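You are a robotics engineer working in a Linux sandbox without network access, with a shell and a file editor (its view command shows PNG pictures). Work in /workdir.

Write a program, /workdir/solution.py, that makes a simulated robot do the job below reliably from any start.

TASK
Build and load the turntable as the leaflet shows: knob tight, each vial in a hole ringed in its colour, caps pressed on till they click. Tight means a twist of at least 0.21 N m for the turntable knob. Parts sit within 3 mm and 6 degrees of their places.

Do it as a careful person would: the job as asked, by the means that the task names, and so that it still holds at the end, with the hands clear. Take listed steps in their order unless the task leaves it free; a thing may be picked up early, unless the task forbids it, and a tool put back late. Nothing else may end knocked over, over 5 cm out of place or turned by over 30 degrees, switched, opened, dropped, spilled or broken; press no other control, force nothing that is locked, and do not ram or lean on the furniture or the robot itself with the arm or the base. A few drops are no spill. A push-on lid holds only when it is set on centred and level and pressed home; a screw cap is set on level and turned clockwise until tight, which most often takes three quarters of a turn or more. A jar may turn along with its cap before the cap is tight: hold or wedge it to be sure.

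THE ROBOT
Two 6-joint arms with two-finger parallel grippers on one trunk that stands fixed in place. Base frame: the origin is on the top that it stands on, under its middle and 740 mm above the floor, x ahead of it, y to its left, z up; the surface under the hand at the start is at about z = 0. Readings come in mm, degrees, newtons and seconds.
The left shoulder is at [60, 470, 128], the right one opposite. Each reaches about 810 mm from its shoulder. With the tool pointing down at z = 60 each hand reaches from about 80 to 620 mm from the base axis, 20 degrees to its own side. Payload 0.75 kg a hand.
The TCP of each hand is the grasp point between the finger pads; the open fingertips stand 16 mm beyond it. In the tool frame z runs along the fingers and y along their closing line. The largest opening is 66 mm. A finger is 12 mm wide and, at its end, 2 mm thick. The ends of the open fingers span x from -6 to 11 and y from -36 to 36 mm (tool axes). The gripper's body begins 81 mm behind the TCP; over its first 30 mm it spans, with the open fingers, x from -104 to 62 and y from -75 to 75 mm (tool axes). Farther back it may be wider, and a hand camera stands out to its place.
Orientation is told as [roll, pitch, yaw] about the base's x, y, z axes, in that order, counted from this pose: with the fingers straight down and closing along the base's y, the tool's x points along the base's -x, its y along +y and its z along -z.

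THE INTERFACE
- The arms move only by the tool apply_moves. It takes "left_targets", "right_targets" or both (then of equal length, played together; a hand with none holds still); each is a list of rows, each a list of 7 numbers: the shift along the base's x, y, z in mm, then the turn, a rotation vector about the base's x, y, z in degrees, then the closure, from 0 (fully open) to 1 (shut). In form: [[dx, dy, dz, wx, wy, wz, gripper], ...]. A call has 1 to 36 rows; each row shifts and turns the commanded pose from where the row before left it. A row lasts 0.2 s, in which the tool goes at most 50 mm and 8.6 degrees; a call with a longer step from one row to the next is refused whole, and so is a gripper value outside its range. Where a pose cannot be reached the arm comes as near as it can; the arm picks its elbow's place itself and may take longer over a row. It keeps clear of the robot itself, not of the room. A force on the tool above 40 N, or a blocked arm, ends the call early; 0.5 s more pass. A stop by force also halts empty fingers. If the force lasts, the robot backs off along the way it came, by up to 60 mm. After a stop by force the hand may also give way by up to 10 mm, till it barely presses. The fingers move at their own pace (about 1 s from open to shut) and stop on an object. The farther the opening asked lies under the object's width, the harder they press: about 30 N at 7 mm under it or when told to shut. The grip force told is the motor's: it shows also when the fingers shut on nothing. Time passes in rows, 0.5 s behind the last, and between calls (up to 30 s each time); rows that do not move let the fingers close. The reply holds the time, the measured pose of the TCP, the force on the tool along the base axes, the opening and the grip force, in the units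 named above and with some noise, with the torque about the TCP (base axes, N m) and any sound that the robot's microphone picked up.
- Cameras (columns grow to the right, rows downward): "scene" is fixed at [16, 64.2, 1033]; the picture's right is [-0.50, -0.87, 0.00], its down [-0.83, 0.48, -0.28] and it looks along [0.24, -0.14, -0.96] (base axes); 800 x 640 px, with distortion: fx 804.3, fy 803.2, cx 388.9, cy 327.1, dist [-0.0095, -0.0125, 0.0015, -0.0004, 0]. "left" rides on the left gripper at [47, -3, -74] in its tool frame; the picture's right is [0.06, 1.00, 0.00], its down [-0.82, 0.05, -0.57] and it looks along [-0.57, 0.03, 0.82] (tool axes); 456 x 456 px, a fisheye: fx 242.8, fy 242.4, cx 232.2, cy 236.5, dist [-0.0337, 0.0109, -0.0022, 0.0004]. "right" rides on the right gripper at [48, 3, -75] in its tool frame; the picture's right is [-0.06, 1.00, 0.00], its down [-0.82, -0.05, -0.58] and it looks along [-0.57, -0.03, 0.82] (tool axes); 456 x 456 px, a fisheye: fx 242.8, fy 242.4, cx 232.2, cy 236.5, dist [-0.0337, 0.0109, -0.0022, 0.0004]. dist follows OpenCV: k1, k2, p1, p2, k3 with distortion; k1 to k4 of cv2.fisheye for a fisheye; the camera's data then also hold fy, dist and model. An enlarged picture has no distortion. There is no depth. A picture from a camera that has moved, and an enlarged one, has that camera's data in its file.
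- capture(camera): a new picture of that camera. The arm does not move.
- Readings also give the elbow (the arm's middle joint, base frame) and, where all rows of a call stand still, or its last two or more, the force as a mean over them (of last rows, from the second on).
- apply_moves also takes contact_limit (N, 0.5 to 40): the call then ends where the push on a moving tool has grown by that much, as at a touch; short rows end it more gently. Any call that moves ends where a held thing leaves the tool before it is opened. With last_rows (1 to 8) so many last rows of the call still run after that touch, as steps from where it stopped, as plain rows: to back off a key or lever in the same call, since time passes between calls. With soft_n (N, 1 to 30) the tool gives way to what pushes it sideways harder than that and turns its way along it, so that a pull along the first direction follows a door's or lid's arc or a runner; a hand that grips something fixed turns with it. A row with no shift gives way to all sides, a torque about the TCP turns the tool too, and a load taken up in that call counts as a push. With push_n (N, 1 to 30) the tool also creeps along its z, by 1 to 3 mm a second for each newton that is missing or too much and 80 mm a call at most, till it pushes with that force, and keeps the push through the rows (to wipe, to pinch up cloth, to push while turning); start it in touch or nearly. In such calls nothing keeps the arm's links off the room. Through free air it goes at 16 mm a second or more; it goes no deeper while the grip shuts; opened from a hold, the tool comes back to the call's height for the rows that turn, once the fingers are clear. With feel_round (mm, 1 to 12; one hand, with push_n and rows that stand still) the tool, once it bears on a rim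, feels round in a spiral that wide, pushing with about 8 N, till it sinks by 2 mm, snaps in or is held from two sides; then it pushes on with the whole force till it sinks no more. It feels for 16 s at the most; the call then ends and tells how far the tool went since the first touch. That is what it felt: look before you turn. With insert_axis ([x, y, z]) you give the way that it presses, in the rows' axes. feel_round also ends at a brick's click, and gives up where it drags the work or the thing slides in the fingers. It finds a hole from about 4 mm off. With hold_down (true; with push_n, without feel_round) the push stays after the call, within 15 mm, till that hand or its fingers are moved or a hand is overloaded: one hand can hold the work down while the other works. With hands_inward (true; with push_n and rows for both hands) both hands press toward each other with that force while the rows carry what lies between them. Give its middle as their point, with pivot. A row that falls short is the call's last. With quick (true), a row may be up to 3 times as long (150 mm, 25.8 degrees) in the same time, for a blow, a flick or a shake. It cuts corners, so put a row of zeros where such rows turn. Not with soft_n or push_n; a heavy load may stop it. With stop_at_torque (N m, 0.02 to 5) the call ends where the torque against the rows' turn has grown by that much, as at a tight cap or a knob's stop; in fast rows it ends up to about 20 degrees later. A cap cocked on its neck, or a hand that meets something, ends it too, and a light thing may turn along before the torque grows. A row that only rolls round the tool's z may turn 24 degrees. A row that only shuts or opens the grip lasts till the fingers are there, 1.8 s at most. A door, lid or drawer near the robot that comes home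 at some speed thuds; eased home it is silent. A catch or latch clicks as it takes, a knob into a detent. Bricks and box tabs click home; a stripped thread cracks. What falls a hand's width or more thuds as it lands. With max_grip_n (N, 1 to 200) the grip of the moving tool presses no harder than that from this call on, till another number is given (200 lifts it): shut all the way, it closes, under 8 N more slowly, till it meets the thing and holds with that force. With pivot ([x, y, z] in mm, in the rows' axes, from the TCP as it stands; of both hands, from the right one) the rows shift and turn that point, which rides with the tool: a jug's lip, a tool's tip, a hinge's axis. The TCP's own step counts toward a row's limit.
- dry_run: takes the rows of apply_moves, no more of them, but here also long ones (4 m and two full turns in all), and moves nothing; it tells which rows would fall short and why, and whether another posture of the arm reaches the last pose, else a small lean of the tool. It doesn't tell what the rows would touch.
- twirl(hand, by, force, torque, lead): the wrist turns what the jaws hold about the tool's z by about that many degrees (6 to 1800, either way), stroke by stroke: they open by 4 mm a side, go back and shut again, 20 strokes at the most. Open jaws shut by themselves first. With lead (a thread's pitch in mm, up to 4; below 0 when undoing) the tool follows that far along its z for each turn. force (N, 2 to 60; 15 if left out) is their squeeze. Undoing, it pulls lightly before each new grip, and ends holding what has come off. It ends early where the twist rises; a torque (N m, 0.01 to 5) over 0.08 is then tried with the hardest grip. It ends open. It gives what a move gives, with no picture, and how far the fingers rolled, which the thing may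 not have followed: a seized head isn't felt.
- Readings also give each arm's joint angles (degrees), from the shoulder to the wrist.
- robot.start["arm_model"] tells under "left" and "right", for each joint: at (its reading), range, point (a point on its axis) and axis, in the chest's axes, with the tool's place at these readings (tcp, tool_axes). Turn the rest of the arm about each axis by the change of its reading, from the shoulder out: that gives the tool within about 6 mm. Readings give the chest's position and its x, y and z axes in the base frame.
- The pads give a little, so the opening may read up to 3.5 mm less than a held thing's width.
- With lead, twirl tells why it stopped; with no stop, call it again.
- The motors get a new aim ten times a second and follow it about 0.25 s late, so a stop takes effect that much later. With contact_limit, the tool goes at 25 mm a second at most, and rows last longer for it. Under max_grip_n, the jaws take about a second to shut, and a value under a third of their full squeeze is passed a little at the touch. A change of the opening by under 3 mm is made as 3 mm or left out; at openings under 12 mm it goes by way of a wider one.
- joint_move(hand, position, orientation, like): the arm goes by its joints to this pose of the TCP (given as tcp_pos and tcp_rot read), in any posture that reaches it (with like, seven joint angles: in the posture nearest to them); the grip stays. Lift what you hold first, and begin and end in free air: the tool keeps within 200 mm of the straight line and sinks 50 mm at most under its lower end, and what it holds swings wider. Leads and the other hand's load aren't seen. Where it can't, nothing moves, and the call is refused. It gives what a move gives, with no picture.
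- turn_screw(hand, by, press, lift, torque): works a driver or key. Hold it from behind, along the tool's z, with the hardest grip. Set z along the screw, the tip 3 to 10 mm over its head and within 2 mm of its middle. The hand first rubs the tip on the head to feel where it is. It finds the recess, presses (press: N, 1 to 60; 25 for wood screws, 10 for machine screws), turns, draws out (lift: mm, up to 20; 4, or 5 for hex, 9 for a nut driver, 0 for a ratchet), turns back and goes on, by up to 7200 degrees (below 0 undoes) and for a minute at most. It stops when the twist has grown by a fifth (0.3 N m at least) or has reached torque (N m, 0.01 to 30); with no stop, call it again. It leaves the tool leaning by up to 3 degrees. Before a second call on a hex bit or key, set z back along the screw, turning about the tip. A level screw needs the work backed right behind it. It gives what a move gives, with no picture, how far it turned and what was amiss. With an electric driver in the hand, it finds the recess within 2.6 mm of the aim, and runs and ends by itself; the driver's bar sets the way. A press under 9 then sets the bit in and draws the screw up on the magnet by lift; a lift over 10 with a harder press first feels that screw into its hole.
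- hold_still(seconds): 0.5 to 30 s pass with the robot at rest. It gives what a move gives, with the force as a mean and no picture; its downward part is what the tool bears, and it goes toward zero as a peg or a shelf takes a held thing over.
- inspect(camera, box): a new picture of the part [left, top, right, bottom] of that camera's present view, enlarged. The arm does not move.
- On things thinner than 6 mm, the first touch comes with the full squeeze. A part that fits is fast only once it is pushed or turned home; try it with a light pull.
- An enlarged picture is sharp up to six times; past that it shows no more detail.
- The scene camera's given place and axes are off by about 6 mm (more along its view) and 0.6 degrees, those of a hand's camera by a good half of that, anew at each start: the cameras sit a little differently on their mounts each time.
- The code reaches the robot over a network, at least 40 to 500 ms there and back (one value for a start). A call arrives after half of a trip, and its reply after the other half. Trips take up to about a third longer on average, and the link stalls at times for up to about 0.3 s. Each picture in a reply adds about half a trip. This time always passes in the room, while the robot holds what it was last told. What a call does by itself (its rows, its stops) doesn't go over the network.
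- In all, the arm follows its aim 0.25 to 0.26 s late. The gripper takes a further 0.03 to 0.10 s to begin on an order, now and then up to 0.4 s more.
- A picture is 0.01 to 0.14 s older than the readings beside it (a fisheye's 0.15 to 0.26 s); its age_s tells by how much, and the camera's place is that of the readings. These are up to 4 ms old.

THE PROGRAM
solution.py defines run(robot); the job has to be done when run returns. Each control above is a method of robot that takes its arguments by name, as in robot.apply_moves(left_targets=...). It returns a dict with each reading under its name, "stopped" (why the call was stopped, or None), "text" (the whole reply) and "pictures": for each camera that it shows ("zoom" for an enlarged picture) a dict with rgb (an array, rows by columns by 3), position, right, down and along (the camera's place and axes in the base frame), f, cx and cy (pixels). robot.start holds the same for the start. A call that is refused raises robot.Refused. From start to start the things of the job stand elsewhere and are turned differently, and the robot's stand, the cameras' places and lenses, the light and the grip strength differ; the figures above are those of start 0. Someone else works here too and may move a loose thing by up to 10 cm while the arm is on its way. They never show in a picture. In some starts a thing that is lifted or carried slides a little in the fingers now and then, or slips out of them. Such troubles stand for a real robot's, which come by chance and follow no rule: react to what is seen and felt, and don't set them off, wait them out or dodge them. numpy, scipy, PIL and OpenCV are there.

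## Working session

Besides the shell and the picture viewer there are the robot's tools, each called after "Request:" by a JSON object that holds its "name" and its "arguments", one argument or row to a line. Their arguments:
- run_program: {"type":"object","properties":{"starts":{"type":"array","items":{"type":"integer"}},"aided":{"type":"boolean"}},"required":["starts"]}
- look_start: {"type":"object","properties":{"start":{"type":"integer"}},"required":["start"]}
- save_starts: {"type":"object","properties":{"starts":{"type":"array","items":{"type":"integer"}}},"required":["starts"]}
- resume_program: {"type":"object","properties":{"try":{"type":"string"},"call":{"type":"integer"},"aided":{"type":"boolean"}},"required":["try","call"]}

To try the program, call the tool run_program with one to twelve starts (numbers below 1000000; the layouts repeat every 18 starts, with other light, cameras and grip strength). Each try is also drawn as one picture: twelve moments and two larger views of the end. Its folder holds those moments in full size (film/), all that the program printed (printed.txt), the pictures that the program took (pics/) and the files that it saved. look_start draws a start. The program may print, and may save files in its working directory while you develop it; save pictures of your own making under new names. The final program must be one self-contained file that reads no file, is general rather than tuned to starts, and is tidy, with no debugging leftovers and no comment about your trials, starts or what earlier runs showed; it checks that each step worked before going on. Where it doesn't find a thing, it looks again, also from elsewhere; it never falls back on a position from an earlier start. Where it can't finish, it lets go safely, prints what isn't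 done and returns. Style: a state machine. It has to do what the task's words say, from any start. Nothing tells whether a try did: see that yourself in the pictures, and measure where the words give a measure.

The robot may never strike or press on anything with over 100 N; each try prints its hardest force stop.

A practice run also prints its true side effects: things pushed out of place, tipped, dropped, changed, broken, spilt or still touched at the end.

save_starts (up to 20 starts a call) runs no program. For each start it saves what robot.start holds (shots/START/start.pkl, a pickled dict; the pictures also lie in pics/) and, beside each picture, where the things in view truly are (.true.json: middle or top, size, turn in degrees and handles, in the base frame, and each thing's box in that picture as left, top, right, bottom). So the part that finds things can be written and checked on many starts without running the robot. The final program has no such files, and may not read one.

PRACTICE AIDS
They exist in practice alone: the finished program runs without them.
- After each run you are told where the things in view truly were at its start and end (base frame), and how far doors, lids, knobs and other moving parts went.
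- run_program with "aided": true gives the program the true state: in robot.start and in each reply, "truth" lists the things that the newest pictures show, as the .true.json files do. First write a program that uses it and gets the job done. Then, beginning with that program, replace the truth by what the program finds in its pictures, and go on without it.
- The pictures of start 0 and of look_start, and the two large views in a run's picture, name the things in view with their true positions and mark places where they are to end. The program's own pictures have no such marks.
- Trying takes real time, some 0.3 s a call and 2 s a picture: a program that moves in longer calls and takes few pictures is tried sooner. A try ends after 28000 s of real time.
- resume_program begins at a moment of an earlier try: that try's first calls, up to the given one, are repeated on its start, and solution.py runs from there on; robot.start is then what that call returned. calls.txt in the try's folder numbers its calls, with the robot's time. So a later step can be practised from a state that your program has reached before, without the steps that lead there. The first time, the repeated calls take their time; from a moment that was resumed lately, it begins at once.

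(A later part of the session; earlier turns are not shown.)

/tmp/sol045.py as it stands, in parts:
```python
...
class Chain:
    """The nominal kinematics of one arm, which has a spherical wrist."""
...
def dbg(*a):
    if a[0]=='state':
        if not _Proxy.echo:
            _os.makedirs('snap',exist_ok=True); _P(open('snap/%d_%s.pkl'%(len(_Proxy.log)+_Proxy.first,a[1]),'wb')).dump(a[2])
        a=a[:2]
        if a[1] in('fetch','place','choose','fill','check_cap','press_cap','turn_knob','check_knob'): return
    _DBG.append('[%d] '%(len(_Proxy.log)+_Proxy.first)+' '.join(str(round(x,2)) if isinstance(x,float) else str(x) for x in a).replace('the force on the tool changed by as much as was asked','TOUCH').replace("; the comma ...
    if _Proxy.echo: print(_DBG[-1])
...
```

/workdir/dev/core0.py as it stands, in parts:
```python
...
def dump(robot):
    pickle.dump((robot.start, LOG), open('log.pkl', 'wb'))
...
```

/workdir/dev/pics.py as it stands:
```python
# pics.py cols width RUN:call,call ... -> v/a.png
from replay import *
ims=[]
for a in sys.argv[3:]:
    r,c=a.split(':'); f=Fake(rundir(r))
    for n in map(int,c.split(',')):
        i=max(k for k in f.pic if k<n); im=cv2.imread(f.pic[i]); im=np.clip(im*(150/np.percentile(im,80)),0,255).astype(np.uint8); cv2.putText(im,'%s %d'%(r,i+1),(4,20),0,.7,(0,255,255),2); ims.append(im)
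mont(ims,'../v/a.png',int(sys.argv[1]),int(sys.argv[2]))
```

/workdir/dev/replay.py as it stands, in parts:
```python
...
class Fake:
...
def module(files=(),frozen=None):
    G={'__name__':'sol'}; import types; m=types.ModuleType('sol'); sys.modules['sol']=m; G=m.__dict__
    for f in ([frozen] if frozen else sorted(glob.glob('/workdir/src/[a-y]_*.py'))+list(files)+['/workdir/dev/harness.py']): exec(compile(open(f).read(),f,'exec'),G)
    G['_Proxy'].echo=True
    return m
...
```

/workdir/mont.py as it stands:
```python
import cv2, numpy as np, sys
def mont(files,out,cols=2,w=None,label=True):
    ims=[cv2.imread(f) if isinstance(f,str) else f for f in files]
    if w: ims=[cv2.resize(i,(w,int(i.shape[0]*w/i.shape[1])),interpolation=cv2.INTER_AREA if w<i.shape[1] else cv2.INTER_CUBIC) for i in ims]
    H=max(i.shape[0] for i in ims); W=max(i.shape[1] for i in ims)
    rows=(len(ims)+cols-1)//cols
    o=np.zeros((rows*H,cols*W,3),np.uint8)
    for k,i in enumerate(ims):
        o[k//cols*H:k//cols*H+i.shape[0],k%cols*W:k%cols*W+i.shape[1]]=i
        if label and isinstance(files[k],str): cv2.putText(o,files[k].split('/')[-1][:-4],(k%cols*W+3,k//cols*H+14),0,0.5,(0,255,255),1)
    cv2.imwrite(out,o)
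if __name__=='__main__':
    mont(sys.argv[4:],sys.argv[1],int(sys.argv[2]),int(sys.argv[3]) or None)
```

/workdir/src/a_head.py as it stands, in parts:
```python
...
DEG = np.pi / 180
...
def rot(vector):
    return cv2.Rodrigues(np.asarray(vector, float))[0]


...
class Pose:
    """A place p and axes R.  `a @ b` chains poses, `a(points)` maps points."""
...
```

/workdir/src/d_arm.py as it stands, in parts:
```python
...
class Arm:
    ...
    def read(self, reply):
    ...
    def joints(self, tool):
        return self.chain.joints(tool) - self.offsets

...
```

```bash
cd /workdir; cat > dev/t60.py <<'E'
import glob,re,sys,numpy as np,collections
rows=[]
for d in sorted(glob.glob('/workdir/runs/0[45][0-9]_start*')):
    if not any(d.split('/')[-1].startswith(p) for p in sys.argv[1:]): continue
    try: L=open(d+'/dbg.txt').read().split('\n')
    except: continue
    seq=[];name='';cur=None
    for l in L:
        m=re.match(r'\[(\d+)\] (\S+) ?(.*)',l)
        if not m: continue
        n,w,r=m.groups(); v=[float(x) for x in re.findall(r'-?\d+\.\d*',r)]
        if w=='==': name=r.split()[0]; seq=[]
        if w=='align': seq.append(v)
        elif w=='entry':
            cur=dict(run=d.split('/')[-1],n=int(n),name=name,seq=seq,entry=v[:3],bear=[]); rows.append(cur); seq=[]
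        elif w=='bear' and cur: cur['bear'].append(v[:3])
        elif w=='press': seq=[]
import pickle; pickle.dump(rows,open('/tmp/rows.pkl','wb'))
print(len(rows),collections.Counter(len(r['seq']) for r in rows))
for k in ('spacer','hole','knob','vial','cap'):
    R=[r for r in rows if r['name']==k]
    e=np.array([np.hypot(*r['entry'][:2]) for r in R]); b=np.array([np.hypot(*r['bear'][-1][:2]) for r in R if r['bear']])
    print(k,len(R),'entry',np.percentile(e,[50,90,99,100]).round(1),'bear',np.percentile(b,[50,90,99,100]).round(1),'second',sum(len(r['bear'])>1 for r in R))
for r in rows:
    if len(r['seq'])>=10 or len(r['bear'])>1 or np.hypot(*r['bear'][-1][:2])>2.5: print(r['run'],r['n'],r['name'],len(r['seq']),r['seq'][-1][:2],r['entry'],r['bear'])
E
python3 dev/t60.py 04 05 | cut -c1-200
```

```text
1079 Counter({4: 204, 3: 190, 5: 156, 6: 119, 7: 104, 10: 100, 8: 76, 2: 66, 9: 63, 1: 1})
spacer 181 entry [0.9 1.7 2.7 3.5] bear [ 0.8  1.5  2.  11. ] second 16
hole 59 entry [1.1 1.8 2.6 2.8] bear [0.8 1.3 1.5 1.5] second 9
knob 71 entry [0.9 1.6 1.9 1.9] bear [0.9 1.6 2.4 2.7] second 0
vial 367 entry [1.1 1.9 3.1 3.3] bear [0.8 1.5 3.2 6.7] second 75
cap 398 entry [1.  1.9 3.2 4.1] bear [1.2 2.6 5.2 8.2] second 59
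040_start44 307 vial 6 [0.0, 0.5] [-1.0, -0.4, 18.4] [[-1.0, -1.0, 13.2], [1.2, -0.5, -0.5]]
040_start44 392 vial 6 [-0.5, -0.3] [-1.6, -1.5, 20.1] [[-0.9, -1.0, 18.7], [0.4, -0.0, 0.4]]
040_start44 420 vial 10 [0.8, 1.3] [-0.7, 2.1, 21.6] [[-0.8, 0.0, 18.5], [-0.2, -0.0, 1.7]]
040_start45 115 spacer 6 [-0.3, 0.1] [0.8, -0.5, 23.4] [[-0.2, 0.7, 5.6], [-0.1, 1.0, 0.4]]
040_start45 362 vial 10 [0.2, -0.2] [0.1, 0.1, 20.0] [[-0.1, 0.4, 0.4]]
040_start45 411 vial 10 [-0.7, 1.5] [1.7, -0.9, 19.5] [[0.6, -0.1, -0.2]]
040_start46 160 hole 6 [-0.5, -0.1] [0.1, 0.2, 25.8] [[-0.2, -1.3, 8.0], [0.2, -1.4, 1.8]]
040_start47 298 vial 10 [0.7, 0.8] [-0.5, -0.2, 20.2] [[-1.1, -0.3, -0.4]]
040_start47 349 vial 10 [-2.1, -0.2] [1.1, 0.7, 21.1] [[-2.4, 3.5, 19.6], [0.8, 0.1, -0.4]]
040_start47 392 vial 5 [-0.1, 0.6] [0.2, 0.8, 19.7] [[-0.5, 0.4, 6.7], [-1.4, 0.2, -1.1]]
040_start48 154 spacer 10 [1.3, 0.4] [-2.2, -0.1, 24.4] [[-0.3, -0.6, 0.2]]
040_start48 306 vial 8 [-0.1, -0.6] [1.7, 0.3, 21.5] [[3.1, 1.0, 18.7], [1.5, 0.7, -0.7]]
040_start48 332 vial 9 [0.3, -0.1] [-0.2, -0.6, 19.6] [[1.0, 0.4, 12.8], [-3.6, 0.6, -1.1]]
040_start48 430 vial 10 [-1.4, -0.9] [3.2, 0.0, 20.1] [[8.0, 1.0, 19.4], [6.7, -0.8, 19.4]]
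040_start48 538 cap 10 [0.5, 1.0] [0.2, -0.9, 9.4] [[1.9, 1.7, -0.5]]
040_start49 162 hole 4 [-0.3, 0.5] [1.5, 1.4, 30.0] [[2.1, 1.9, 29.6], [0.8, 0.1, 0.1]]
040_start49 439 cap 10 [1.1, -1.3] [-2.0, -3.1, 7.8] [[-1.7, -2.8, 7.7], [-1.3, -4.6, -1.2]]
040_start49 582 cap 10 [-0.3, 0.9] [0.0, 0.9, 7.9] [[0.1, 0.8, -0.0]]
040_start49 620 cap 10 [-0.1, -0.0] [1.4, -0.0, 7.1] [[-0.1, -0.1, 7.1], [-1.5, 0.1, -1.2]]
040_start51 96 spacer 10 [-0.0, -0.5] [1.1, 0.7, 22.6] [[0.8, -0.3, -0.1]]
040_start52 289 vial 6 [-0.2, -0.3] [0.3, 1.3, 20.9] [[-0.7, 2.2, 17.9], [-0.5, 1.5, 0.0]]
040_start52 315 vial 7 [0.5, 0.6] [-0.6, -0.4, 18.6] [[-0.4, -1.1, 15.3], [-0.0, 0.6, -0.8]]
040_start52 365 vial 9 [-0.5, -0.4] [-1.8, -2.4, 19.8] [[-2.2, -2.7, 19.8], [0.1, 0.9, -0.2]]
040_start53 357 vial 6 [-0.5, 0.1] [-1.5, -0.6, 19.7] [[-1.1, -0.9, 19.2], [-1.0, -0.6, 0.2]]
040_start53 384 vial 10 [0.1, -0.1] [-0.1, -0.9, 19.5] [[-0.3, -0.9, -0.4]]
040_start53 503 cap 6 [-0.1, -0.4] [1.8, -0.4, 7.7] [[1.6, -0.6, 7.7], [-1.3, -0.0, -0.4]]
040_start53 573 cap 7 [-0.3, 0.0] [-2.4, -0.7, 6.5] [[-2.4, -1.0, -0.3]]
041_start50 150 hole 2 [-0.3, -0.0] [-1.4, 0.2, 29.8] [[-1.5, 0.3, 29.8], [0.0, 0.0, 0.6]]
041_start50 177 knob 10 [0.0, 0.2] [-0.1, 1.0, 11.1] [[-0.3, 0.6, 10.4]]
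041_start50 335 vial 10 [0.9, 0.8] [1.5, -0.3, 21.5] [[0.6, -1.6, 19.1], [0.5, -1.5, -0.3]]
041_start50 360 vial 8 [-0.5, 0.2] [-0.4, -0.7, 19.2] [[-0.1, -1.2, 18.8], [-0.1, -0.6, -0.0]]
041_start50 413 vial 10 [-0.1, 2.0] [0.7, 2.4, 14.4] [[0.1, 2.4, -0.8]]
041_start50 538 cap 9 [0.0, 0.3] [-0.3, 1.1, 6.4] [[-1.7, 2.1, 0.5]]
041_start50 616 cap 10 [-0.1, -0.8] [-0.0, -1.2, 3.1] [[-0.6, -1.6, 0.1]]
041_start54 96 spacer 4 [-0.1, 0.3] [-0.5, 0.0, 23.1] [[0.6, 0.0, 18.1], [1.0, 0.8, 0.0]]
041_start54 181 hole 7 [-0.2, 0.1] [-1.6, 1.4, 30.2] [[-2.3, 2.4, 30.1], [0.9, -0.3, 0.9]]
041_start54 347 vial 10 [-0.3, -0.9] [-1.1, -1.4, 19.8] [[-1.2, -1.8, 19.8], [-0.2, 0.5, -0.2]]
041_start54 500 cap 10 [1.0, -0.0] [1.0, -0.7, 4.9] [[0.3, -2.6, -0.7]]
041_start54 532 cap 5 [0.2, 0.4] [0.3, 2.0, 7.4] [[-0.1, 0.5, 7.0], [-0.6, 3.5, -0.5]]
041_start54 636 cap 7 [0.2, -0.3] [-0.4, -0.5, 6.7] [[-0.9, -3.2, -1.1]]
041_start55 119 spacer 10 [-1.1, 1.1] [-1.2, 1.5, 24.2] [[-0.5, 1.5, 21.6], [0.1, 0.6, 0.5]]
041_start55 382 vial 10 [-1.2, -0.3] [-1.5, -2.2, 20.9] [[-2.1, -2.4, 19.6], [0.5, 1.2, -0.1]]
041_start55 485 cap 10 [-0.4, -2.6] [0.5, -3.2, 7.6] [[-1.0, -3.3, 0.3]]
041_start56 166 hole 5 [-0.4, 0.4] [1.6, 0.9, 29.3] [[1.3, 0.3, 6.6], [0.8, 0.4, 0.8]]
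041_start56 329 vial 5 [-0.1, 0.3] [-1.4, 1.2, 19.7] [[-2.0, 1.0, 19.2], [-1.0, -0.3, -0.2]]
041_start56 394 vial 9 [-0.1, 0.7] [-2.1, 1.5, 20.7] [[-4.0, 2.3, 18.8], [-2.8, 1.3, 17.7]]
041_start56 406 vial 7 [0.1, 0.3] [-0.7, 0.3, 20.9] [[-0.7, 0.6, 13.7], [-0.1, -2.4, -1.0]]
041_start56 611 cap 10 [0.2, 0.6] [0.9, -0.1, 7.5] [[-0.2, 0.4, -0.6]]
041_start57 119 spacer 10 [0.5, 0.4] [-3.5, 0.1, 24.3] [[-3.2, -0.2, 24.2], [-0.3, 1.2, -2.2]]
041_start57 201 knob 10 [-0.6, 0.3] [-0.1, -0.8, 9.3] [[0.5, -0.8, 8.5]]
041_start57 365 vial 6 [-0.1, 0.5] [-0.1, 1.7, 18.8] [[-1.2, 3.7, 18.5], [0.1, 2.3, -0.9]]
041_start57 398 vial 10 [0.4, 0.3] [1.3, -0.6, 18.9] [[0.5, -1.5, -1.2]]
041_start57 445 vial 10 [1.5, 0.4] [1.7, 0.2, 17.2] [[1.0, -1.3, -0.3]]
041_start57 632 cap 3 [-0.1, 0.3] [-1.2, -0.3, 7.4] [[-1.4, -0.8, 7.4], [-4.6, -4.3, -1.2]]
041_start58 451 cap 6 [-0.1, 0.5] [0.6, 1.2, 7.7] [[-0.2, 0.7, 7.2], [-0.7, 0.0, -1.1]]
041_start58 486 cap 5 [-0.2, -0.4] [1.0, 0.6, 7.4] [[0.0, 0.2, 7.1], [-1.0, -1.0, -1.3]]
041_start58 586 cap 5 [-0.1, 0.5] [0.4, 2.5, 7.6] [[-0.1, 1.7, 7.7], [0.4, 0.7, -0.0]]
041_start58 619 cap 4 [0.5, 0.2] [2.4, 0.9, 7.1] [[1.5, 0.4, 6.4], [0.7, -0.8, -0.7]]
041_start59 154 spacer 10 [0.5, -0.9] [-0.7, 0.3, 21.7] [[0.0, 0.3, -0.1]]
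041_start59 505 cap 10 [0.4, 0.7] [0.3, -0.1, 7.6] [[-1.0, 0.8, -0.0]]
041_start59 571 cap 2 [-0.4, 0.0] [0.6, 1.1, 7.7] [[-0.4, 1.2, 7.4], [-2.0, 1.5, -0.5]]
041_start60 139 spacer 8 [-0.1, 0.6] [-1.2, 1.7, 22.5] [[-0.8, 1.9, 11.9], [-0.6, 1.8, -1.0]]
041_start60 437 cap 7 [0.0, 0.5] [-0.1, 0.7, 8.0] [[-0.1, 0.7, 7.9], [-0.5, -0.6, -0.3]]
041_start61 134 spacer 3 [0.5, -0.0] [1.8, 1.8, 24.0] [[1.6, 2.2, 23.8], [0.3, -0.3, 8.5]]
041_start61 149 spacer 10 [0.3, 0.0] [0.1, 0.1, 24.4] [[-0.1, 0.6, -0.6]]
041_start61 423 vial 7 [-0.2, -0.0] [-1.3, -2.1, 19.9] [[-0.8, -2.2, 19.2], [-0.7, -1.6, 0.2]]
041_start62 96 spacer 5 [-0.3, -0.4] [0.1, -1.5, 24.4] [[-0.1, -1.8, 24.4], [0.2, 1.2, 0.0]]
041_start62 317 vial 3 [-0.3, -0.0] [-0.7, -0.0, 19.5] [[-0.6, 0.1, 6.1], [1.2, 0.4, 0.6]]
041_start62 404 vial 7 [-0.3, -0.5] [-1.8, -2.8, 19.8] [[-2.5, -3.9, 19.7], [0.0, 1.0, 0.0]]
041_start62 424 cap 2 [-0.1, -0.1] [-1.0, -1.2, 7.1] [[-1.7, -2.9, 0.8]]
041_start62 500 cap 2 [0.1, -0.0] [-0.2, 0.7, 3.9] [[-1.5, 2.3, -0.1]]
042_start63 312 vial 4 [-0.0, -0.4] [0.7, -0.9, 18.7] [[0.5, -0.2, 16.5], [1.5, 2.8, -0.6]]
042_start63 341 vial 10 [-0.7, -1.5] [0.6, 2.0, 18.2] [[0.8, 1.3, -0.6]]
042_start63 408 vial 10 [-0.8, -1.0] [0.8, 1.4, 20.6] [[0.2, 1.6, -0.5]]
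042_start63 524 cap 5 [-0.3, -0.5] [1.0, 0.7, 7.3] [[1.5, 2.1, -0.3]]
042_start63 568 cap 4 [0.4, 0.0] [-1.2, 0.2, 7.4] [[-1.2, 0.2, 7.3], [-0.5, 1.0, 0.2]]
042_start64 287 vial 5 [-0.4, -0.4] [-2.0, -0.3, 19.6] [[-1.8, -0.6, 19.5], [-0.1, 0.2, 0.0]]
042_start64 399 vial 6 [0.5, 0.2] [-0.2, -0.6, 19.7] [[-0.2, -0.1, 8.5], [0.9, 1.0, 2.7]]
042_start65 411 vial 9 [0.3, 0.7] [-0.1, 0.9, 18.9] [[-0.2, 0.4, 18.4], [-0.4, 0.3, 0.0]]
042_start65 626 cap 2 [0.2, 0.2] [0.8, 0.1, 7.6] [[0.7, 0.1, 7.5], [-0.8, 1.1, -0.6]]
042_start66 142 spacer 10 [0.0, 0.5] [-0.6, -2.4, 25.7] [[0.6, -0.4, 0.3]]
042_start66 413 cap 5 [0.3, 0.5] [-0.7, -0.5, 7.3] [[2.7, 0.7, -0.7]]
042_start66 539 cap 10 [-0.1, -0.5] [-1.3, 0.3, 5.2] [[-0.0, 0.8, 0.1]]
042_start67 382 vial 4 [-0.4, -0.3] [-1.5, 1.3, 20.6] [[-2.1, 1.4, 20.6], [1.1, -0.1, -0.3]]
042_start67 740 cap 5 [0.4, 0.4] [-0.1, -0.8, 12.0] [[1.1, -1.7, 11.9], [0.7, -7.4, 9.5]]
042_start67 747 cap 2 [0.1, 0.3] [-0.1, 0.1, 10.9] [[0.4, -0.0, 11.0], [-2.2, 0.3, 10.7]]
042_start67 762 cap 10 [0.5, 0.1] [-0.2, 0.4, 11.7] [[0.2, 0.2, 11.8], [0.4, 0.1, 10.8]]
042_start67 771 cap 4 [0.2, 0.4] [-0.4, -2.2, 12.0] [[1.5, -2.5, 12.1], [-0.2, -2.5, 12.1]]
042_start67 799 cap 5 [0.3, -0.0] [-1.5, -0.2, 11.4] [[-1.2, -0.4, 11.5], [0.4, 0.4, 9.9]]
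042_start67 807 cap 3 [0.2, -0.3] [-1.3, -0.7, 12.1] [[-2.4, -0.5, 12.0], [-5.1, -0.7, 11.9]]
042_start67 816 cap 4 [-0.5, 0.3] [-1.6, 1.5, 12.2] [[0.0, 1.0, 12.3], [0.3, -0.1, 12.2]]
042_start67 827 cap 6 [0.5, 0.3] [0.5, -0.3, 12.1] [[2.8, -0.8, 12.5], [-2.1, -1.6, 12.0]]
042_start67 856 cap 5 [0.3, 0.5] [-0.5, -0.0, 11.3] [[-0.1, -0.4, 11.4], [0.6, -0.5, 10.4]]
042_start67 865 cap 4 [0.2, 0.4] [-1.2, 0.2, 11.6] [[-1.1, 0.1, 11.7], [-3.1, -0.3, 10.8]]
042_start67 873 cap 3 [0.2, -0.1] [-1.1, -0.6, 11.4] [[0.1, -0.5, 11.7], [-3.1, -1.2, 11.7]]
042_start67 886 cap 8 [-0.3, -0.7] [-1.4, 0.0, 11.8] [[-0.3, 0.1, 12.0], [-2.4, 0.6, 11.9]]
042_start67 913 cap 4 [-0.1, -0.3] [-0.6, -0.0, 11.2] [[-0.8, 0.1, 11.3], [-2.9, 0.5, 10.3]]
042_start67 921 cap 3 [0.1, -0.5] [-1.9, 0.0, 11.3] [[-0.4, -0.6, 11.6], [-0.4, -0.2, 11.3]]
042_start67 930 cap 4 [-0.2, 0.5] [-2.0, 0.7, 11.7] [[-0.8, 0.4, 11.8], [-1.3, 0.7, 11.4]]
042_start67 938 cap 3 [-0.3, 0.2] [-1.0, 0.1, 11.6] [[-0.3, -0.1, 12.0], [-3.1, 0.3, 11.9]]
042_start67 964 cap 2 [0.3, 0.1] [-0.0, -0.3, 11.1] [[1.3, -0.6, 11.2], [-0.8, -0.5, 9.5]]
042_start67 973 cap 4 [-0.0, 0.0] [-0.5, 1.1, 11.4] [[-0.7, 1.3, 11.4], [-2.8, 1.2, 9.6]]
042_start67 981 cap 3 [-0.0, 0.0] [-0.4, 0.4, 11.2] [[0.7, 0.4, 11.3], [-1.6, 0.4, 11.3]]
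042_start67 990 cap 4 [-0.3, 0.0] [-1.2, 1.1, 11.5] [[0.5, 0.9, 11.5], [-2.0, 2.1, 11.5]]
042_start67 1018 cap 4 [-0.4, 0.3] [-0.5, -1.1, 11.0] [[0.5, -1.2, 11.2], [0.7, 0.4, 10.6]]
042_start67 1030 cap 7 [0.4, 0.6] [0.1, 0.1, 11.6] [[-0.1, 0.1, 11.8], [2.1, 1.2, 11.5]]
042_start67 1039 cap 4 [0.3, 0.3] [-0.9, 0.3, 12.0] [[0.1, -0.0, 12.1], [1.9, 0.3, 11.9]]
042_start67 1050 cap 6 [-0.1, 0.4] [-1.9, -0.2, 12.0] [[-0.8, -0.4, 12.2], [-2.8, -0.5, 12.1]]
042_start67 1115 cap 8 [0.4, -0.4] [-0.8, -0.6, 7.2] [[-2.9, 0.2, -0.6]]
042_start67 1212 cap 3 [0.0, 0.1] [1.3, -0.3, 6.2] [[0.8, -0.3, 6.0], [-0.7, -0.2, -2.3]]
042_start68 366 vial 10 [-0.6, 2.0] [1.3, 1.8, 12.5] [[1.3, 1.9, 0.3]]
042_start68 545 cap 7 [-0.1, -0.5] [-0.9, -1.6, 7.7] [[-1.6, -3.8, 7.1], [-0.7, -3.1, -0.4]]
042_start69 306 vial 10 [-0.8, -1.2] [0.2, -0.5, 20.1] [[0.7, -0.9, 20.3], [1.6, -0.6, 1.4]]
042_start70 155 spacer 10 [0.2, 0.5] [0.3, -0.7, 18.5] [[-0.3, 0.5, 0.0]]
042_start70 182 hole 10 [-0.5, 3.0] [-0.8, 2.3, 30.0] [[-2.0, 5.4, 29.8], [-0.5, -0.0, 0.6]]
042_start70 321 vial 9 [-0.1, -0.1] [-2.0, 1.5, 19.0] [[-3.3, 5.3, 19.0], [-3.1, 4.6, 18.3]]
042_start70 494 cap 6 [-0.1, -0.4] [-1.3, -0.3, 7.6] [[-1.0, 0.1, 7.6], [0.7, 1.5, -0.3]]
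042_start70 567 cap 8 [-0.5, 0.5] [0.3, 1.8, 7.7] [[-0.1, 0.7, 7.4], [0.1, 3.3, -1.2]]
042_start70 634 cap 5 [0.0, 0.5] [0.7, 1.4, 7.9] [[0.7, 1.0, 7.0], [-0.8, -0.6, -0.3]]
042_start71 100 spacer 10 [0.0, 0.3] [-0.5, 0.8, 22.0] [[-0.7, -1.1, -0.4]]
042_start71 486 cap 10 [-1.8, -0.1] [-2.4, -0.8, 7.8] [[-5.7, -2.8, 1.5]]
042_start72 574 cap 5 [0.5, 0.3] [0.6, 0.3, 7.8] [[0.6, 0.1, 7.7], [-0.3, -1.3, -0.4]]
043_start67 593 cap 10 [0.3, 0.2] [-0.6, 1.1, 7.4] [[-0.3, 1.2, -1.0]]
045_start73 122 spacer 10 [-0.2, -1.0] [0.5, -0.8, 15.9] [[0.2, -0.1, 0.3]]
045_start73 147 spacer 8 [-0.0, 0.6] [-0.9, 0.4, 23.3] [[-1.1, 0.6, 22.3], [-0.1, -0.7, 0.2]]
045_start73 302 vial 7 [-0.5, -0.5] [0.3, -1.3, 19.4] [[-0.5, -0.4, 10.6], [1.9, 0.2, -0.2]]
045_start74 108 spacer 10 [1.6, 0.1] [-1.3, -0.8, 26.0] [[-2.8, -0.4, 24.1], [-0.5, 0.1, -0.3]]
045_start75 361 vial 9 [-0.1, -0.6] [-0.3, -2.3, 19.6] [[-0.4, -2.6, 19.3], [0.4, -0.3, -1.7]]
045_start75 479 cap 3 [-0.2, -0.1] [0.1, -0.5, 7.1] [[0.2, -0.4, 6.9], [-0.1, -0.0, -0.9]]
045_start75 524 cap 10 [-1.2, -1.1] [-2.4, -0.3, 6.0] [[-2.1, -2.4, 0.4]]
045_start75 598 cap 10 [-1.0, 0.2] [-1.5, -0.8, 7.9] [[-1.2, -0.4, -0.4]]
045_start76 101 spacer 10 [-0.5, -0.8] [-0.4, -0.5, 23.3] [[-0.6, -0.5, -0.2]]
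045_start76 220 knob 10 [1.2, 0.5] [1.0, 1.2, 8.6] [[1.0, 1.2, 8.5]]
045_start76 331 vial 4 [-0.2, -0.2] [-0.4, -0.6, 19.9] [[0.6, -1.0, 11.3], [1.3, -0.4, -0.6]]
045_start76 379 vial 7 [0.1, 0.4] [0.3, 0.4, 19.6] [[-0.2, -0.8, 6.2], [-0.3, 1.1, -1.0]]
045_start76 429 vial 6 [0.3, 0.1] [-0.4, -0.6, 20.2] [[-0.3, -0.5, 9.6], [0.5, -1.2, 0.3]]
045_start77 122 spacer 9 [-0.6, -0.3] [1.3, 1.2, 23.6] [[1.1, 0.4, 21.6], [0.8, 0.2, -0.3]]
045_start77 170 hole 7 [-0.2, 0.5] [1.8, 0.8, 30.4] [[3.4, 1.6, 30.4], [-1.3, -0.1, 0.7]]
045_start77 367 vial 10 [0.1, -0.8] [0.4, 0.5, 18.7] [[-0.8, 0.8, -0.2]]
045_start77 388 vial 4 [-0.4, -0.4] [-0.8, 0.8, 19.7] [[-1.0, 0.1, 8.6], [-0.9, -1.3, -0.7]]
045_start77 436 cap 9 [-0.2, -0.7] [-1.6, 1.5, 6.9] [[-2.3, 2.1, 0.3]]
045_start77 473 cap 9 [0.5, -0.6] [-1.2, -0.0, 6.9] [[-2.3, 1.3, -0.1]]
045_start78 105 spacer 10 [0.0, -0.7] [0.5, -0.5, 20.6] [[-0.6, -1.4, -0.6]]
045_start78 391 vial 10 [0.4, -0.5] [-0.4, -1.2, 19.5] [[-0.4, -3.1, 19.3], [-0.5, -1.2, -0.1]]
045_start78 482 cap 6 [-0.0, 0.7] [-1.0, -0.9, 7.6] [[-1.8, -2.1, -0.3]]
045_start78 515 cap 4 [-0.4, -0.1] [0.6, -0.6, 4.8] [[-1.2, -2.3, -0.2]]
045_start79 162 hole 9 [-0.6, 0.7] [-1.3, 1.2, 29.6] [[-2.4, 3.4, 29.5], [1.2, -0.2, 0.5]]
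045_start79 608 cap 10 [-0.5, -0.2] [-1.1, -0.3, 8.1] [[-1.2, -0.2, -0.5]]
045_start80 122 spacer 10 [-1.0, -0.6] [-2.2, 0.1, 26.3] [[-4.5, 2.7, 24.6], [-1.5, 0.2, 0.6]]
045_start80 173 hole 10 [-0.4, 0.4] [-1.8, 2.2, 32.2] [[-3.2, 4.2, 29.6], [-0.9, 1.0, 0.3]]
045_start80 314 vial 5 [0.2, -0.2] [0.1, -0.7, 20.7] [[0.7, -1.1, 14.8], [1.3, -0.2, -0.2]]
045_start80 342 vial 10 [-0.5, -1.4] [1.5, 0.1, 16.9] [[0.9, -0.4, -0.7]]
045_start80 432 vial 10 [1.3, -0.3] [0.1, -1.8, 20.8] [[-1.0, -2.4, 18.7], [-0.2, -1.4, -0.6]]
045_start80 567 cap 3 [0.0, 0.0] [-0.3, 1.8, 7.4] [[-0.3, 1.6, 7.3], [-0.4, 0.1, -0.0]]
045_start80 638 cap 10 [0.0, 0.5] [1.9, 0.8, 6.4] [[1.6, 0.7, 0.3]]
045_start81 354 vial 7 [-0.2, 0.5] [2.3, 0.7, 19.9] [[3.3, 1.8, 19.5], [0.2, -0.6, -0.2]]
045_start81 473 cap 10 [-0.5, 1.1] [0.4, -1.5, 7.1] [[1.5, -0.3, -0.4]]
045_start81 608 cap 9 [-0.6, -0.6] [0.3, 0.8, 8.6] [[1.5, 2.3, -0.2]]
045_start82 101 spacer 10 [1.1, 0.7] [1.3, 0.5, 22.8] [[-0.1, -0.8, 0.6]]
045_start82 510 cap 2 [-0.1, 0.4] [-0.6, 1.1, 7.6] [[-0.7, 1.0, 7.5], [-0.0, 1.9, 0.1]]
045_start82 593 cap 10 [-2.0, 0.5] [-3.2, -0.8, 7.9] [[-2.9, -1.4, 6.7], [-0.7, -0.3, -1.3]]
048_start74 379 vial 10 [0.2, 0.3] [0.3, 0.2, 20.3] [[-0.6, 0.5, -1.0]]
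048_start74 473 vial 10 [1.9, 0.6] [0.3, -1.4, 21.4] [[-1.6, -0.3, 17.8], [-1.1, -0.2, -0.9]]
048_start74 567 cap 6 [0.2, 0.3] [1.8, -1.0, 8.0] [[-0.7, 0.1, 7.4], [0.3, -0.7, 0.1]]
048_start74 642 cap 8 [0.0, -0.7] [-0.2, -0.1, 7.1] [[-2.7, 0.6, -0.2]]
049_start83 98 spacer 10 [1.1, 1.1] [-0.6, -1.3, 26.0] [[-1.7, 0.4, 0.4]]
049_start83 127 spacer 10 [-0.2, -0.4] [-1.4, -0.2, 23.3] [[0.7, 0.2, -0.1]]
049_start83 328 vial 6 [0.3, 0.3] [-1.9, -0.8, 19.9] [[-1.1, 0.2, 18.8], [-0.9, -0.1, 0.1]]
049_start83 380 vial 10 [0.4, -0.5] [-0.2, -1.2, 20.6] [[-1.0, -0.3, 0.2]]
049_start84 138 spacer 10 [1.0, -0.6] [-0.7, 0.0, 22.3] [[0.8, 0.9, 0.1]]
049_start84 365 vial 4 [-0.0, 0.5] [-0.3, -0.4, 18.8] [[2.3, 1.0, 17.9], [1.2, 1.0, -1.4]]
049_start84 462 cap 10 [0.0, 0.5] [0.5, 0.1, 8.3] [[1.0, 0.4, -0.2]]
049_start84 493 cap 3 [-0.0, 0.1] [0.1, 1.4, 7.1] [[-0.0, 0.7, 7.1], [0.1, -0.5, -0.6]]
049_start84 633 cap 8 [0.2, 0.5] [-0.5, -0.4, 7.4] [[0.2, -0.2, 7.1], [0.5, 0.6, -0.6]]
049_start85 96 spacer 7 [-0.5, 0.1] [-0.5, 2.0, 24.0] [[-0.5, 2.0, 23.9], [-0.5, -0.9, -1.5]]
049_start85 327 vial 10 [0.4, -0.9] [0.8, -0.5, 16.6] [[-0.5, -0.4, -0.1]]
049_start85 436 cap 10 [0.6, 0.0] [1.3, -1.0, 5.6] [[1.9, 0.7, -1.0]]
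049_start85 472 cap 6 [0.5, 0.3] [-0.3, -0.5, 7.1] [[-2.6, 0.3, -0.4]]
049_start86 182 knob 10 [0.7, 0.2] [0.2, -0.5, 9.6] [[0.4, -1.0, 8.1]]
049_start86 283 vial 5 [-0.2, 0.6] [-0.3, -1.2, 20.0] [[-0.2, -0.7, 19.5], [0.2, -0.2, 3.0]]
049_start86 311 vial 10 [-1.5, -1.2] [-0.7, -2.6, 20.4] [[-1.0, -4.4, 20.1], [0.2, 0.6, 12.9]]
049_start86 387 vial 5 [-0.3, -0.0] [-0.2, -2.3, 21.3] [[-0.2, -1.9, 18.3], [-0.2, -2.1, -0.1]]
049_start86 411 vial 6 [0.3, 0.6] [-0.3, 0.6, 20.4] [[-0.4, 0.6, 20.2], [-0.3, 0.6, 3.7]]
049_start86 425 vial 9 [0.2, 0.1] [-0.4, -1.8, 19.1] [[-0.7, -1.3, 4.3], [-0.5, -3.1, 4.4]]
049_start86 441 vial 10 [-0.6, 0.7] [0.5, -0.1, 17.3] [[0.0, -0.3, 4.1], [0.2, -2.8, 4.4]]
049_start86 450 vial 4 [0.1, -0.2] [0.8, -1.2, 17.1] [[0.1, -0.0, 3.7], [-0.0, -3.0, 3.7]]
049_start86 481 vial 6 [0.3, 0.4] [0.0, 1.4, 19.3] [[-0.6, 0.7, 16.4], [-1.4, -0.8, 0.1]]
049_start86 647 cap 10 [0.0, -0.1] [-0.5, -0.5, 6.6] [[-1.0, -2.2, -0.1]]
049_start86 687 cap 10 [0.2, -1.7] [-0.3, -4.1, 6.6] [[-0.9, -3.7, 0.3]]
049_start87 170 spacer 5 [-0.4, 0.1] [0.2, -1.0, 25.0] [[0.4, -0.8, 25.0], [-1.3, 1.2, 0.8]]
049_start87 377 vial 10 [-0.7, -0.1] [-1.6, 1.2, 17.9] [[1.6, -0.7, -1.3]]
049_start87 418 vial 5 [0.1, 0.4] [1.2, -0.8, 18.7] [[1.1, -0.4, 7.2], [0.9, -0.3, -0.3]]
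049_start87 565 cap 10 [0.9, -0.6] [0.4, 0.6, 7.6] [[4.2, -1.6, 0.4]]
049_start88 566 cap 9 [0.4, -0.3] [1.6, -0.1, 7.6] [[0.4, -1.5, 7.4], [-0.7, -2.2, -0.7]]
049_start88 600 cap 4 [0.3, -0.0] [-0.0, 1.4, 7.2] [[-0.1, 1.3, 7.1], [-0.5, -0.1, -0.7]]
049_start88 634 cap 5 [-0.1, -0.3] [2.5, 0.8, 7.6] [[2.0, 0.5, 7.3], [-1.5, -2.4, -0.8]]
049_start89 301 vial 7 [-0.7, 0.1] [-1.2, -0.3, 19.1] [[-0.8, -0.6, 9.7], [1.1, -1.0, -0.5]]
049_start89 325 vial 7 [-0.2, 0.0] [-1.4, -0.6, 18.9] [[-1.0, -0.4, 17.7], [0.9, -1.0, -0.3]]
049_start90 399 vial 10 [0.5, -0.3] [0.7, -1.1, 18.6] [[-0.1, -1.9, 18.4], [0.1, -1.6, -0.5]]
049_start90 443 cap 3 [0.2, 0.2] [0.1, 1.1, 7.4] [[0.1, 0.8, 5.7], [0.0, -0.4, -0.7]]
049_start91 137 spacer 6 [-0.5, -0.2] [0.1, 0.2, 23.0] [[0.1, -0.0, 8.7], [0.4, -1.9, -0.9]]
049_start91 348 vial 9 [-0.8, -0.1] [-1.4, -0.2, 18.8] [[-1.1, -0.6, 18.4], [-0.1, 0.1, -0.3]]
049_start91 371 vial 6 [-0.0, -0.2] [-0.2, -0.7, 19.9] [[-0.7, -0.8, 20.0], [-1.6, -1.9, 16.9]]
049_start92 186 hole 10 [0.8, -0.6] [-0.6, -0.6, 21.1] [[-0.3, -0.6, 0.4]]
049_start92 376 vial 10 [0.0, -1.0] [-0.5, 0.4, 17.7] [[-0.5, 0.4, -0.8]]
049_start92 403 vial 10 [1.1, -0.4] [-0.1, -1.2, 16.6] [[-1.6, -0.6, -0.2]]
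049_start92 513 cap 10 [-1.5, -0.1] [-0.4, 1.0, 7.6] [[-4.0, 3.3, 0.1]]
049_start92 617 cap 3 [0.1, 0.1] [0.0, -0.4, 7.0] [[-0.1, 0.1, 6.9], [-1.1, 0.6, -0.5]]
051_start89 545 cap 10 [-0.7, -0.3] [-1.3, -0.3, 8.4] [[-1.9, -0.8, -0.0]]
051_start89 583 cap 10 [-0.3, 1.0] [-0.3, 0.2, 8.9] [[-4.2, -2.8, 0.4]]
051_start89 646 cap 3 [-0.3, 0.2] [-0.2, 0.9, 7.3] [[-0.9, 0.4, 7.1], [-1.5, -0.4, -1.2]]
052_start86 407  2 [0.4, 0.1] [-0.0, 0.6, 20.1] [[-0.2, 0.4, 19.8], [-0.5, -1.0, 3.5]]
052_start86 435 cap 10 [-0.0, 0.0] [-0.8, -0.5, 6.3] [[-0.4, -0.6, 0.9]]
057_start100 121 spacer 10 [0.1, -1.0] [0.9, 0.3, 22.4] [[-0.5, -1.4, 0.2]]
057_start100 364 vial 10 [-1.1, 0.8] [-0.4, 0.1, 17.9] [[0.1, -0.4, -0.1]]
057_start100 392 vial 10 [0.6, -0.2] [0.3, -0.8, 20.9] [[0.2, -1.0, 15.4], [1.2, -0.4, 0.6]]
057_start101 412 vial 8 [0.2, 0.2] [-2.3, 1.2, 21.0] [[-5.3, 2.7, 19.0], [-2.1, 0.8, 16.2]]
057_start101 424 vial 7 [0.3, 0.5] [0.2, -1.5, 17.9] [[-1.7, -0.0, 16.2], [-1.6, -0.1, 13.4]]
057_start101 432 vial 3 [-0.0, -0.3] [0.4, -0.5, 15.8] [[-0.9, 0.2, 13.5], [1.1, -0.8, -5.3]]
057_start101 453 vial 4 [0.4, -0.2] [-0.8, -0.2, 19.5] [[-1.3, 0.2, 18.2], [-1.2, 0.4, -0.7]]
057_start102 126 spacer 10 [0.5, 2.2] [-1.2, -0.9, 22.4] [[-0.7, -0.3, -0.1]]
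057_start102 311 vial 3 [-0.2, 0.4] [-0.2, -0.9, 19.5] [[1.4, 0.6, 17.9], [0.7, 0.6, -1.0]]
057_start93 305 vial 5 [0.3, 0.5] [0.5, 0.7, 19.5] [[-0.7, 1.0, 9.3], [-0.2, 1.6, -1.4]]
057_start93 330 vial 5 [0.0, -0.1] [-0.5, -1.1, 19.5] [[0.1, -1.3, 15.2], [0.6, -0.7, -0.9]]
057_start93 450 cap 7 [-0.4, -0.5] [-0.1, -0.1, 5.3] [[-1.3, -2.8, -2.5]]
057_start93 482 cap 3 [-0.3, -0.1] [-0.1, 0.8, 7.2] [[-0.2, 0.7, 7.1], [-1.7, -1.6, -2.4]]
057_start93 561 cap 10 [1.2, 1.0] [0.8, 2.2, 7.3] [[0.4, 0.9, -0.3]]
057_start94 420 vial 10 [0.6, -0.9] [1.6, -2.6, 20.5] [[-0.6, -4.6, 19.4], [0.6, 0.6, -0.5]]
057_start95 143 spacer 9 [0.0, -0.3] [1.9, 0.3, 23.8] [[3.6, 1.0, 23.5], [4.9, 9.9, -0.7]]
057_start95 300 vial 10 [-1.4, 1.6] [1.3, -0.8, 17.9] [[1.6, -1.1, 0.1]]
057_start95 320 vial 4 [-0.2, 0.1] [-0.9, -1.0, 19.1] [[0.0, 1.0, 17.7], [1.2, -0.1, 1.6]]
057_start95 342 vial 4 [0.2, 0.4] [-0.1, 0.8, 20.1] [[-1.0, 0.9, 18.6], [-0.9, 0.6, -0.0]]
057_start95 366 vial 6 [-0.4, 0.5] [-0.6, 1.1, 19.8] [[-0.3, 0.4, 19.0], [-0.8, -0.1, 0.3]]
057_start95 392 vial 5 [0.1, -0.3] [-2.6, 1.4, 21.6] [[-2.9, 1.6, 21.6], [-0.2, 0.7, 19.0]]
057_start95 408 vial 10 [-0.5, -0.8] [0.4, -0.4, 15.6] [[-0.2, 0.1, 1.2]]
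057_start95 435 vial 8 [-0.6, 0.2] [-0.5, 0.8, 19.2] [[-2.2, 1.2, 18.7], [-1.0, 0.5, 0.2]]
057_start95 535 cap 10 [-0.1, -0.8] [-0.1, -0.5, 3.1] [[-1.4, 0.8, -0.2]]
057_start95 645 cap 10 [-0.8, -2.1] [-1.7, 0.7, 10.0] [[-6.6, 3.8, 6.7], [-7.3, 3.7, 0.5]]
057_start96 408 vial 10 [0.3, 0.8] [-1.9, 2.6, 18.6] [[-2.3, 2.1, 18.6], [0.0, -1.1, -1.2]]
057_start97 178 hole 10 [-0.6, -0.7] [0.2, -0.6, 28.6] [[-0.2, 0.5, 0.7]]
057_start97 356 vial 4 [0.3, -0.1] [-1.3, -0.7, 19.1] [[-0.8, -0.5, 18.6], [-0.3, -0.5, -0.2]]
057_start97 450 cap 10 [0.3, -0.2] [0.4, 0.2, 6.6] [[-0.2, -1.3, -0.2]]
057_start98 555 cap 10 [-0.8, 0.3] [-1.6, -1.2, 6.8] [[-1.0, -1.1, -0.2]]
057_start98 591 cap 9 [0.3, -0.3] [1.0, 1.2, 6.8] [[0.7, 0.8, 6.6], [1.6, 3.5, 6.7]]
057_start99 98 spacer 10 [2.4, -1.0] [-0.5, 3.4, 27.6] [[0.3, 4.7, 23.9], [-0.5, 0.2, -0.7]]
057_start99 197 knob 9 [0.4, 0.4] [-1.0, -1.3, 12.3] [[-0.9, -2.5, 12.1]]
057_start99 327 vial 5 [-0.4, -0.0] [1.1, -1.1, 19.2] [[1.2, -1.7, 18.8], [0.7, -1.1, -0.2]]
057_start99 353 vial 8 [0.3, -0.4] [0.8, -2.3, 20.2] [[1.8, -4.6, 20.2], [0.4, -2.0, 19.2]]
057_start99 582 cap 10 [1.4, -0.5] [0.2, 1.7, 9.3] [[0.8, 2.4, -0.2]]
```

```bash
cd /workdir; cat src/c_chain.py | sed -n 1,60p; grep -n "spacer" runs/057_start95/*.txt runs/057_start95/*.json 2>/dev/null | grep -v dbg.txt | cut -c1-300 | head; ls runs/057_start95; grep -v examine runs/057_start95/dbg.txt | cut -c1-150 | awk -F'[][]' '$2>=134 && $2<=200' | grep -v align
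```

```text
# ---------------------------------------------------------------- the arms' geometry

JOINTS = [0, 1, 3, 4, 5, 6]             # the readings that belong to real joints


def turn_between(axis, source, target):
    """The angle about an axis that takes one vector round to another."""
    return np.arctan2(axis @ np.cross(source, target), source @ target - (axis @ source) * (axis @ target))


class Chain:
    """The nominal kinematics of one arm, which has a spherical wrist."""

    def __init__(self, start, side):
        model = start['arm_model'][side]
        chest = Pose(start['chest position'], nearest_rotation(np.transpose(start['chest axes'])))
        self.at = np.radians(model['at'])[JOINTS]
        self.low, self.high = np.radians(model['range'])[JOINTS].T
        self.points = chest(model['point'])[JOINTS]
        axes = np.array(model['axis'])[JOINTS] @ chest.R.T
        self.axes = axes / norm(axes)[:, None]
        self.home = chest @ Pose(model['tcp'], nearest_rotation(np.transpose(model['tool_axes'])))
        self.shoulder = self.points[1]
        self.clockwise = np.sign(self.axes[5] @ self.home.R[:, 2])      # the last joint's sense, seen from behind

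    def links(self, q):
        """The tool's pose, and each joint's axis and a point on it."""
        moved, axes, points = Pose(), [], []
        for axis, point, angle in zip(self.axes, self.points, q - self.at):
            axes.append(moved.R @ axis)
            points.append(moved(point))
            turn = rot(axis * angle)
            moved = moved @ Pose(point - turn @ point, turn)
        return moved @ self.home, np.array(axes), np.array(points)

    def pose(self, q):
        return self.links(q)[0]

    def jacobian(self, q, point):
        _, axes, points = self.links(q)
        return np.hstack([np.cross(axes, point - points), axes]).T

    def joints(self, pose):
        """The joint angles for a tool pose, elbow up; they may lie outside the joints' ranges."""
        axes, moved = self.axes, pose @ self.home.inv
        upper, fore = self.points[2] - self.shoulder, self.points[4] - self.points[2]
        wrist = moved(self.points[4]) - self.shoulder
        change = np.zeros(6)
        change[0] = turn_between(axes[0], upper + fore, wrist)
        bend = (wrist @ wrist - upper @ upper - fore @ fore) / (2 * norm(upper) * norm(fore))
        change[2] = np.arccos(np.clip(bend, -1, 1)) - turn_between(axes[2], upper, fore)
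        turned, elbow = rot(axes[0] * change[0]), rot(axes[2] * change[2])
        change[1] = turn_between(axes[1], upper + elbow @ fore, turned.T @ wrist)
        rest = (turned @ rot(axes[1] * change[1]) @ elbow).T @ moved.R
        roll = rest @ axes[5]
        change[4] = np.arccos(np.clip(axes[3] @ roll, -1, 1)) - turn_between(axes[4], axes[3], axes[5])
        pitched = rot(axes[4] * change[4])
        change[3] = turn_between(axes[3], pitched @ axes[5], roll)
        change[5] = turn_between(axes[5], axes[4], (rot(axes[3] * change[3]) @ pitched).T @ rest @ axes[4])
        return wrap(self.at + change)
calls.pkl
calls.txt
dbg.txt
film
film.png
pics
printed.txt
snap
solution.py
[134] hold [ 0.7 -0.0 -0.5] [ 0.1 -3.6  0.0] 0.98 51
[134] turntable [0.2 0.0 0.1] [-0.0  0.1  0.1] 0.93 105
[143] entry [ 1.9  0.3 23.8]  [-1.2  3.6  2.4]
[144] bear 7 [ 3.6  1.0 23.5]  [ 0.7 -2.4  7.2] 
[145] bear 8 [ 4.9  9.9 -0.7] stopped in row 4: it sank and bears again, or is held from two sides [-0.4  3.0  0.1] 
[147] == hole plate left 19.0 2.16 [399.1 240.6   0.0]
[149] turntable [ 0.1  0.0 -0.8] [-0.1  0.2 -0.1] 0.91 138
[151] locate plate [ 0.1 -0.7  0.6] 0.81 227
[154] settle [-1.1 -0.8  0.0]
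[155] settle [-0.8  0.5 -1.0]
[156] gripped 29.3 24.9
[159] under 0 0 0 83
[161] hold [ 0.6 -0.3  0.2] [ 0.2 -0.1 -0.3] 0.85 193
[164] entry [-0.0 -1.1 25.4]  [-1.8  7.1 -2.2]
[165] bear 7 [ 0.4 -0.7  1.2]  [-2.0  2.8  5.2] 
[167] == knob right 0.0 0.0 [194.0  46.4  -0.0]
[174] settle [-0.4 -0.7 -1.5]
[175] settle [-0.8  1.0 -0.2]
[176] settle [ 0.9 -0.4  0.3]
[177] gripped 30.9 25.2
[180] turntable [-0.1  0.1 -1.3] [ 0.2 -0.3 -0.7] 0.72 152
[183] hold [-0.1 -0.3  1.0] [0.4 0.5 0.0] 0.88 72
[183] turntable [0.0 0.3 0.1] [ 0.0  0.1 -0.0] 0.72 158
[191] entry [ 0.2 -0.2  8.8]  [-2.4 -2.2  2.6]
[192] bear 4 [ 0.2 -0.2  8.8]  [-2.7 -3.2  4.2] 
[194] stroke 0.04 30.8 [-0.6 -0.2 29.6] 
[198] turntable [-0.5  0.9  0.8] [-0.5  0.1 -0.2] 0.94 188
[199] in place [0.8 0.1 7.1] 0.81 80 0.88
[200] settle [-0.2  0.3  0.7]
```

```bash
cd /workdir/dev; python3 pics.py 4 400 057_start95:134,150,152,156,165,170,172,200
```

```text
(no output)
```

View /workdir/v/a.png

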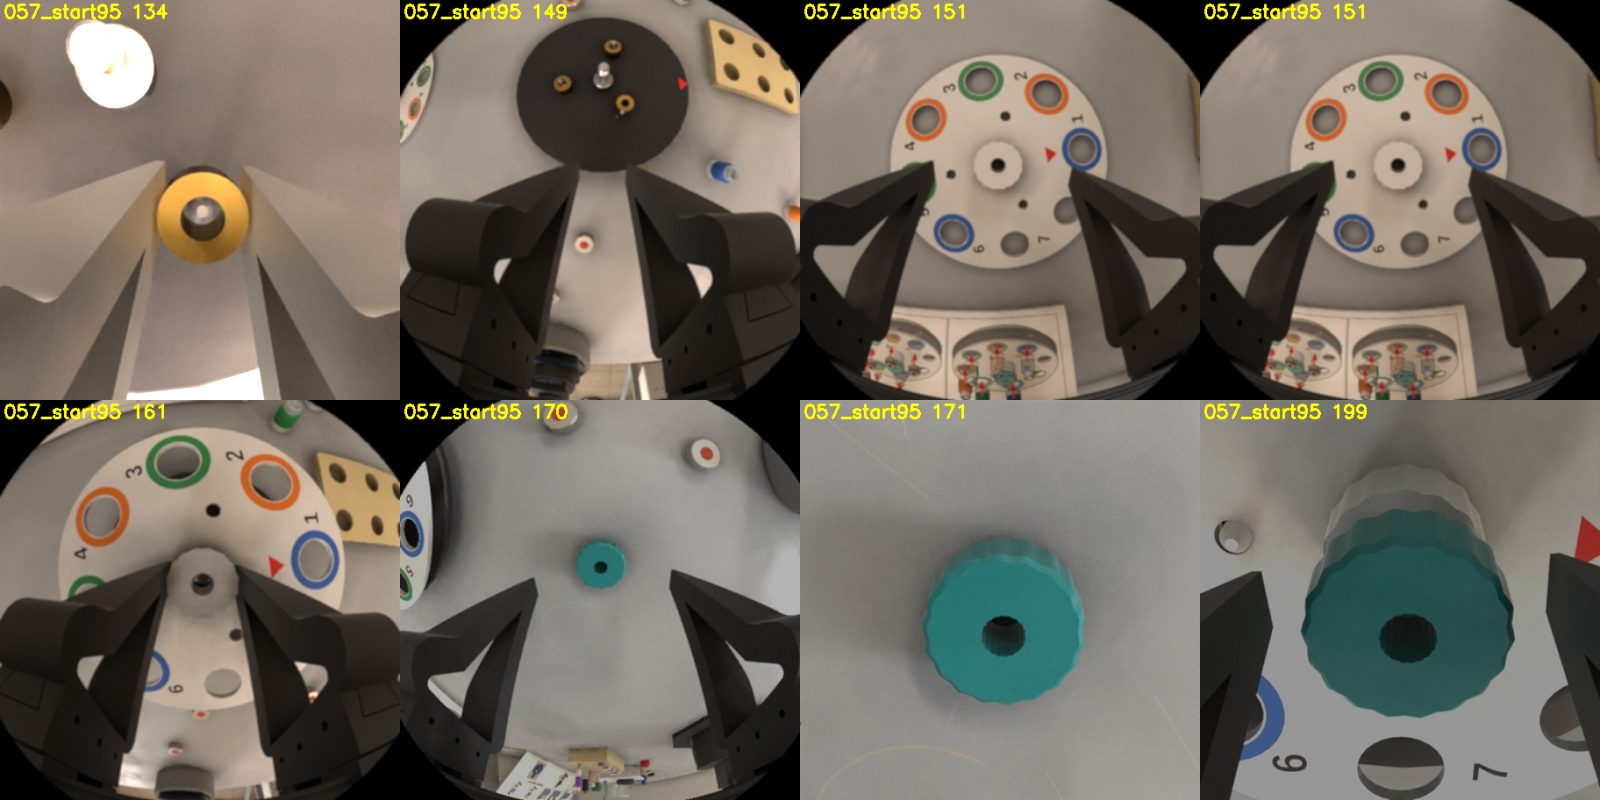

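```bash
cd /workdir/dev; cat > t61.py <<'E'
from replay import *
import re
m=module(); DEG=m.DEG
out=[]
for d in sorted(glob.glob('/workdir/runs/0[45][0-9]_start*')):
    if not any(d.split('/')[-1].startswith(p) for p in ('041','042','045','049','057')): continue
    f=Fake(d)
    al=[int(re.match(r'\[(\d+)\]',l)[1]) for l in open(d+'/dbg.txt') if re.match(r'\[\d+\] align',l)]
    S=set(al)
    ch={s:m.Chain(f.start,s) for s in ('left','right')}
    def rd(r,s):
        return m.Pose(r[s+'_tcp_pos'],m.Rotation.from_euler('xyz',r[s+'_tcp_rot'],degrees=True).as_matrix()@m.DOWN)
    last={}
    for n in al:
        if n+1 not in S: last={}; continue
        name,kw,r=f.log[n]; r0=f.log[n-1][2]
        if name!='apply_moves' or not isinstance(r,dict): continue
        s='left' if 'left_targets' in kw else 'right'
        a=rd(r0,s); b=rd(r,s); p=a
        for row in np.array(kw[s+'_targets']): p=m.Pose(p.p+row[:3],m.rot(row[3:6]*DEG)@p.R)
        qa=ch[s].joints(a); da=(ch[s].joints(p)-qa)/DEG; dq=(ch[s].joints(b)-qa)/DEG
        out.append((d.split('/')[-1],n,s,da,dq,qa/DEG,n-1 in S))
pickle.dump(out,open('/tmp/al.pkl','wb'))
for o in out:
    if o[0]=='057_start95' and 630<o[1]<646: print(o[1],o[2],o[3].round(2),o[4].round(2))
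E
python3 t61.py
```

```text
Traceback (most recent call last):
  File "/workdir/dev/t61.py", line 19, in <module>
    a=rd(r0,s); b=rd(r,s); p=a
  File "/workdir/dev/t61.py", line 12, in rd
    return m.Pose(r[s+'_tcp_pos'],m.Rotation.from_euler('xyz',r[s+'_tcp_rot'],degrees=True).as_matrix()@m.DOWN)
                  ~^^^^^^^^^^^^^^
KeyError: 'left_tcp_pos'
```

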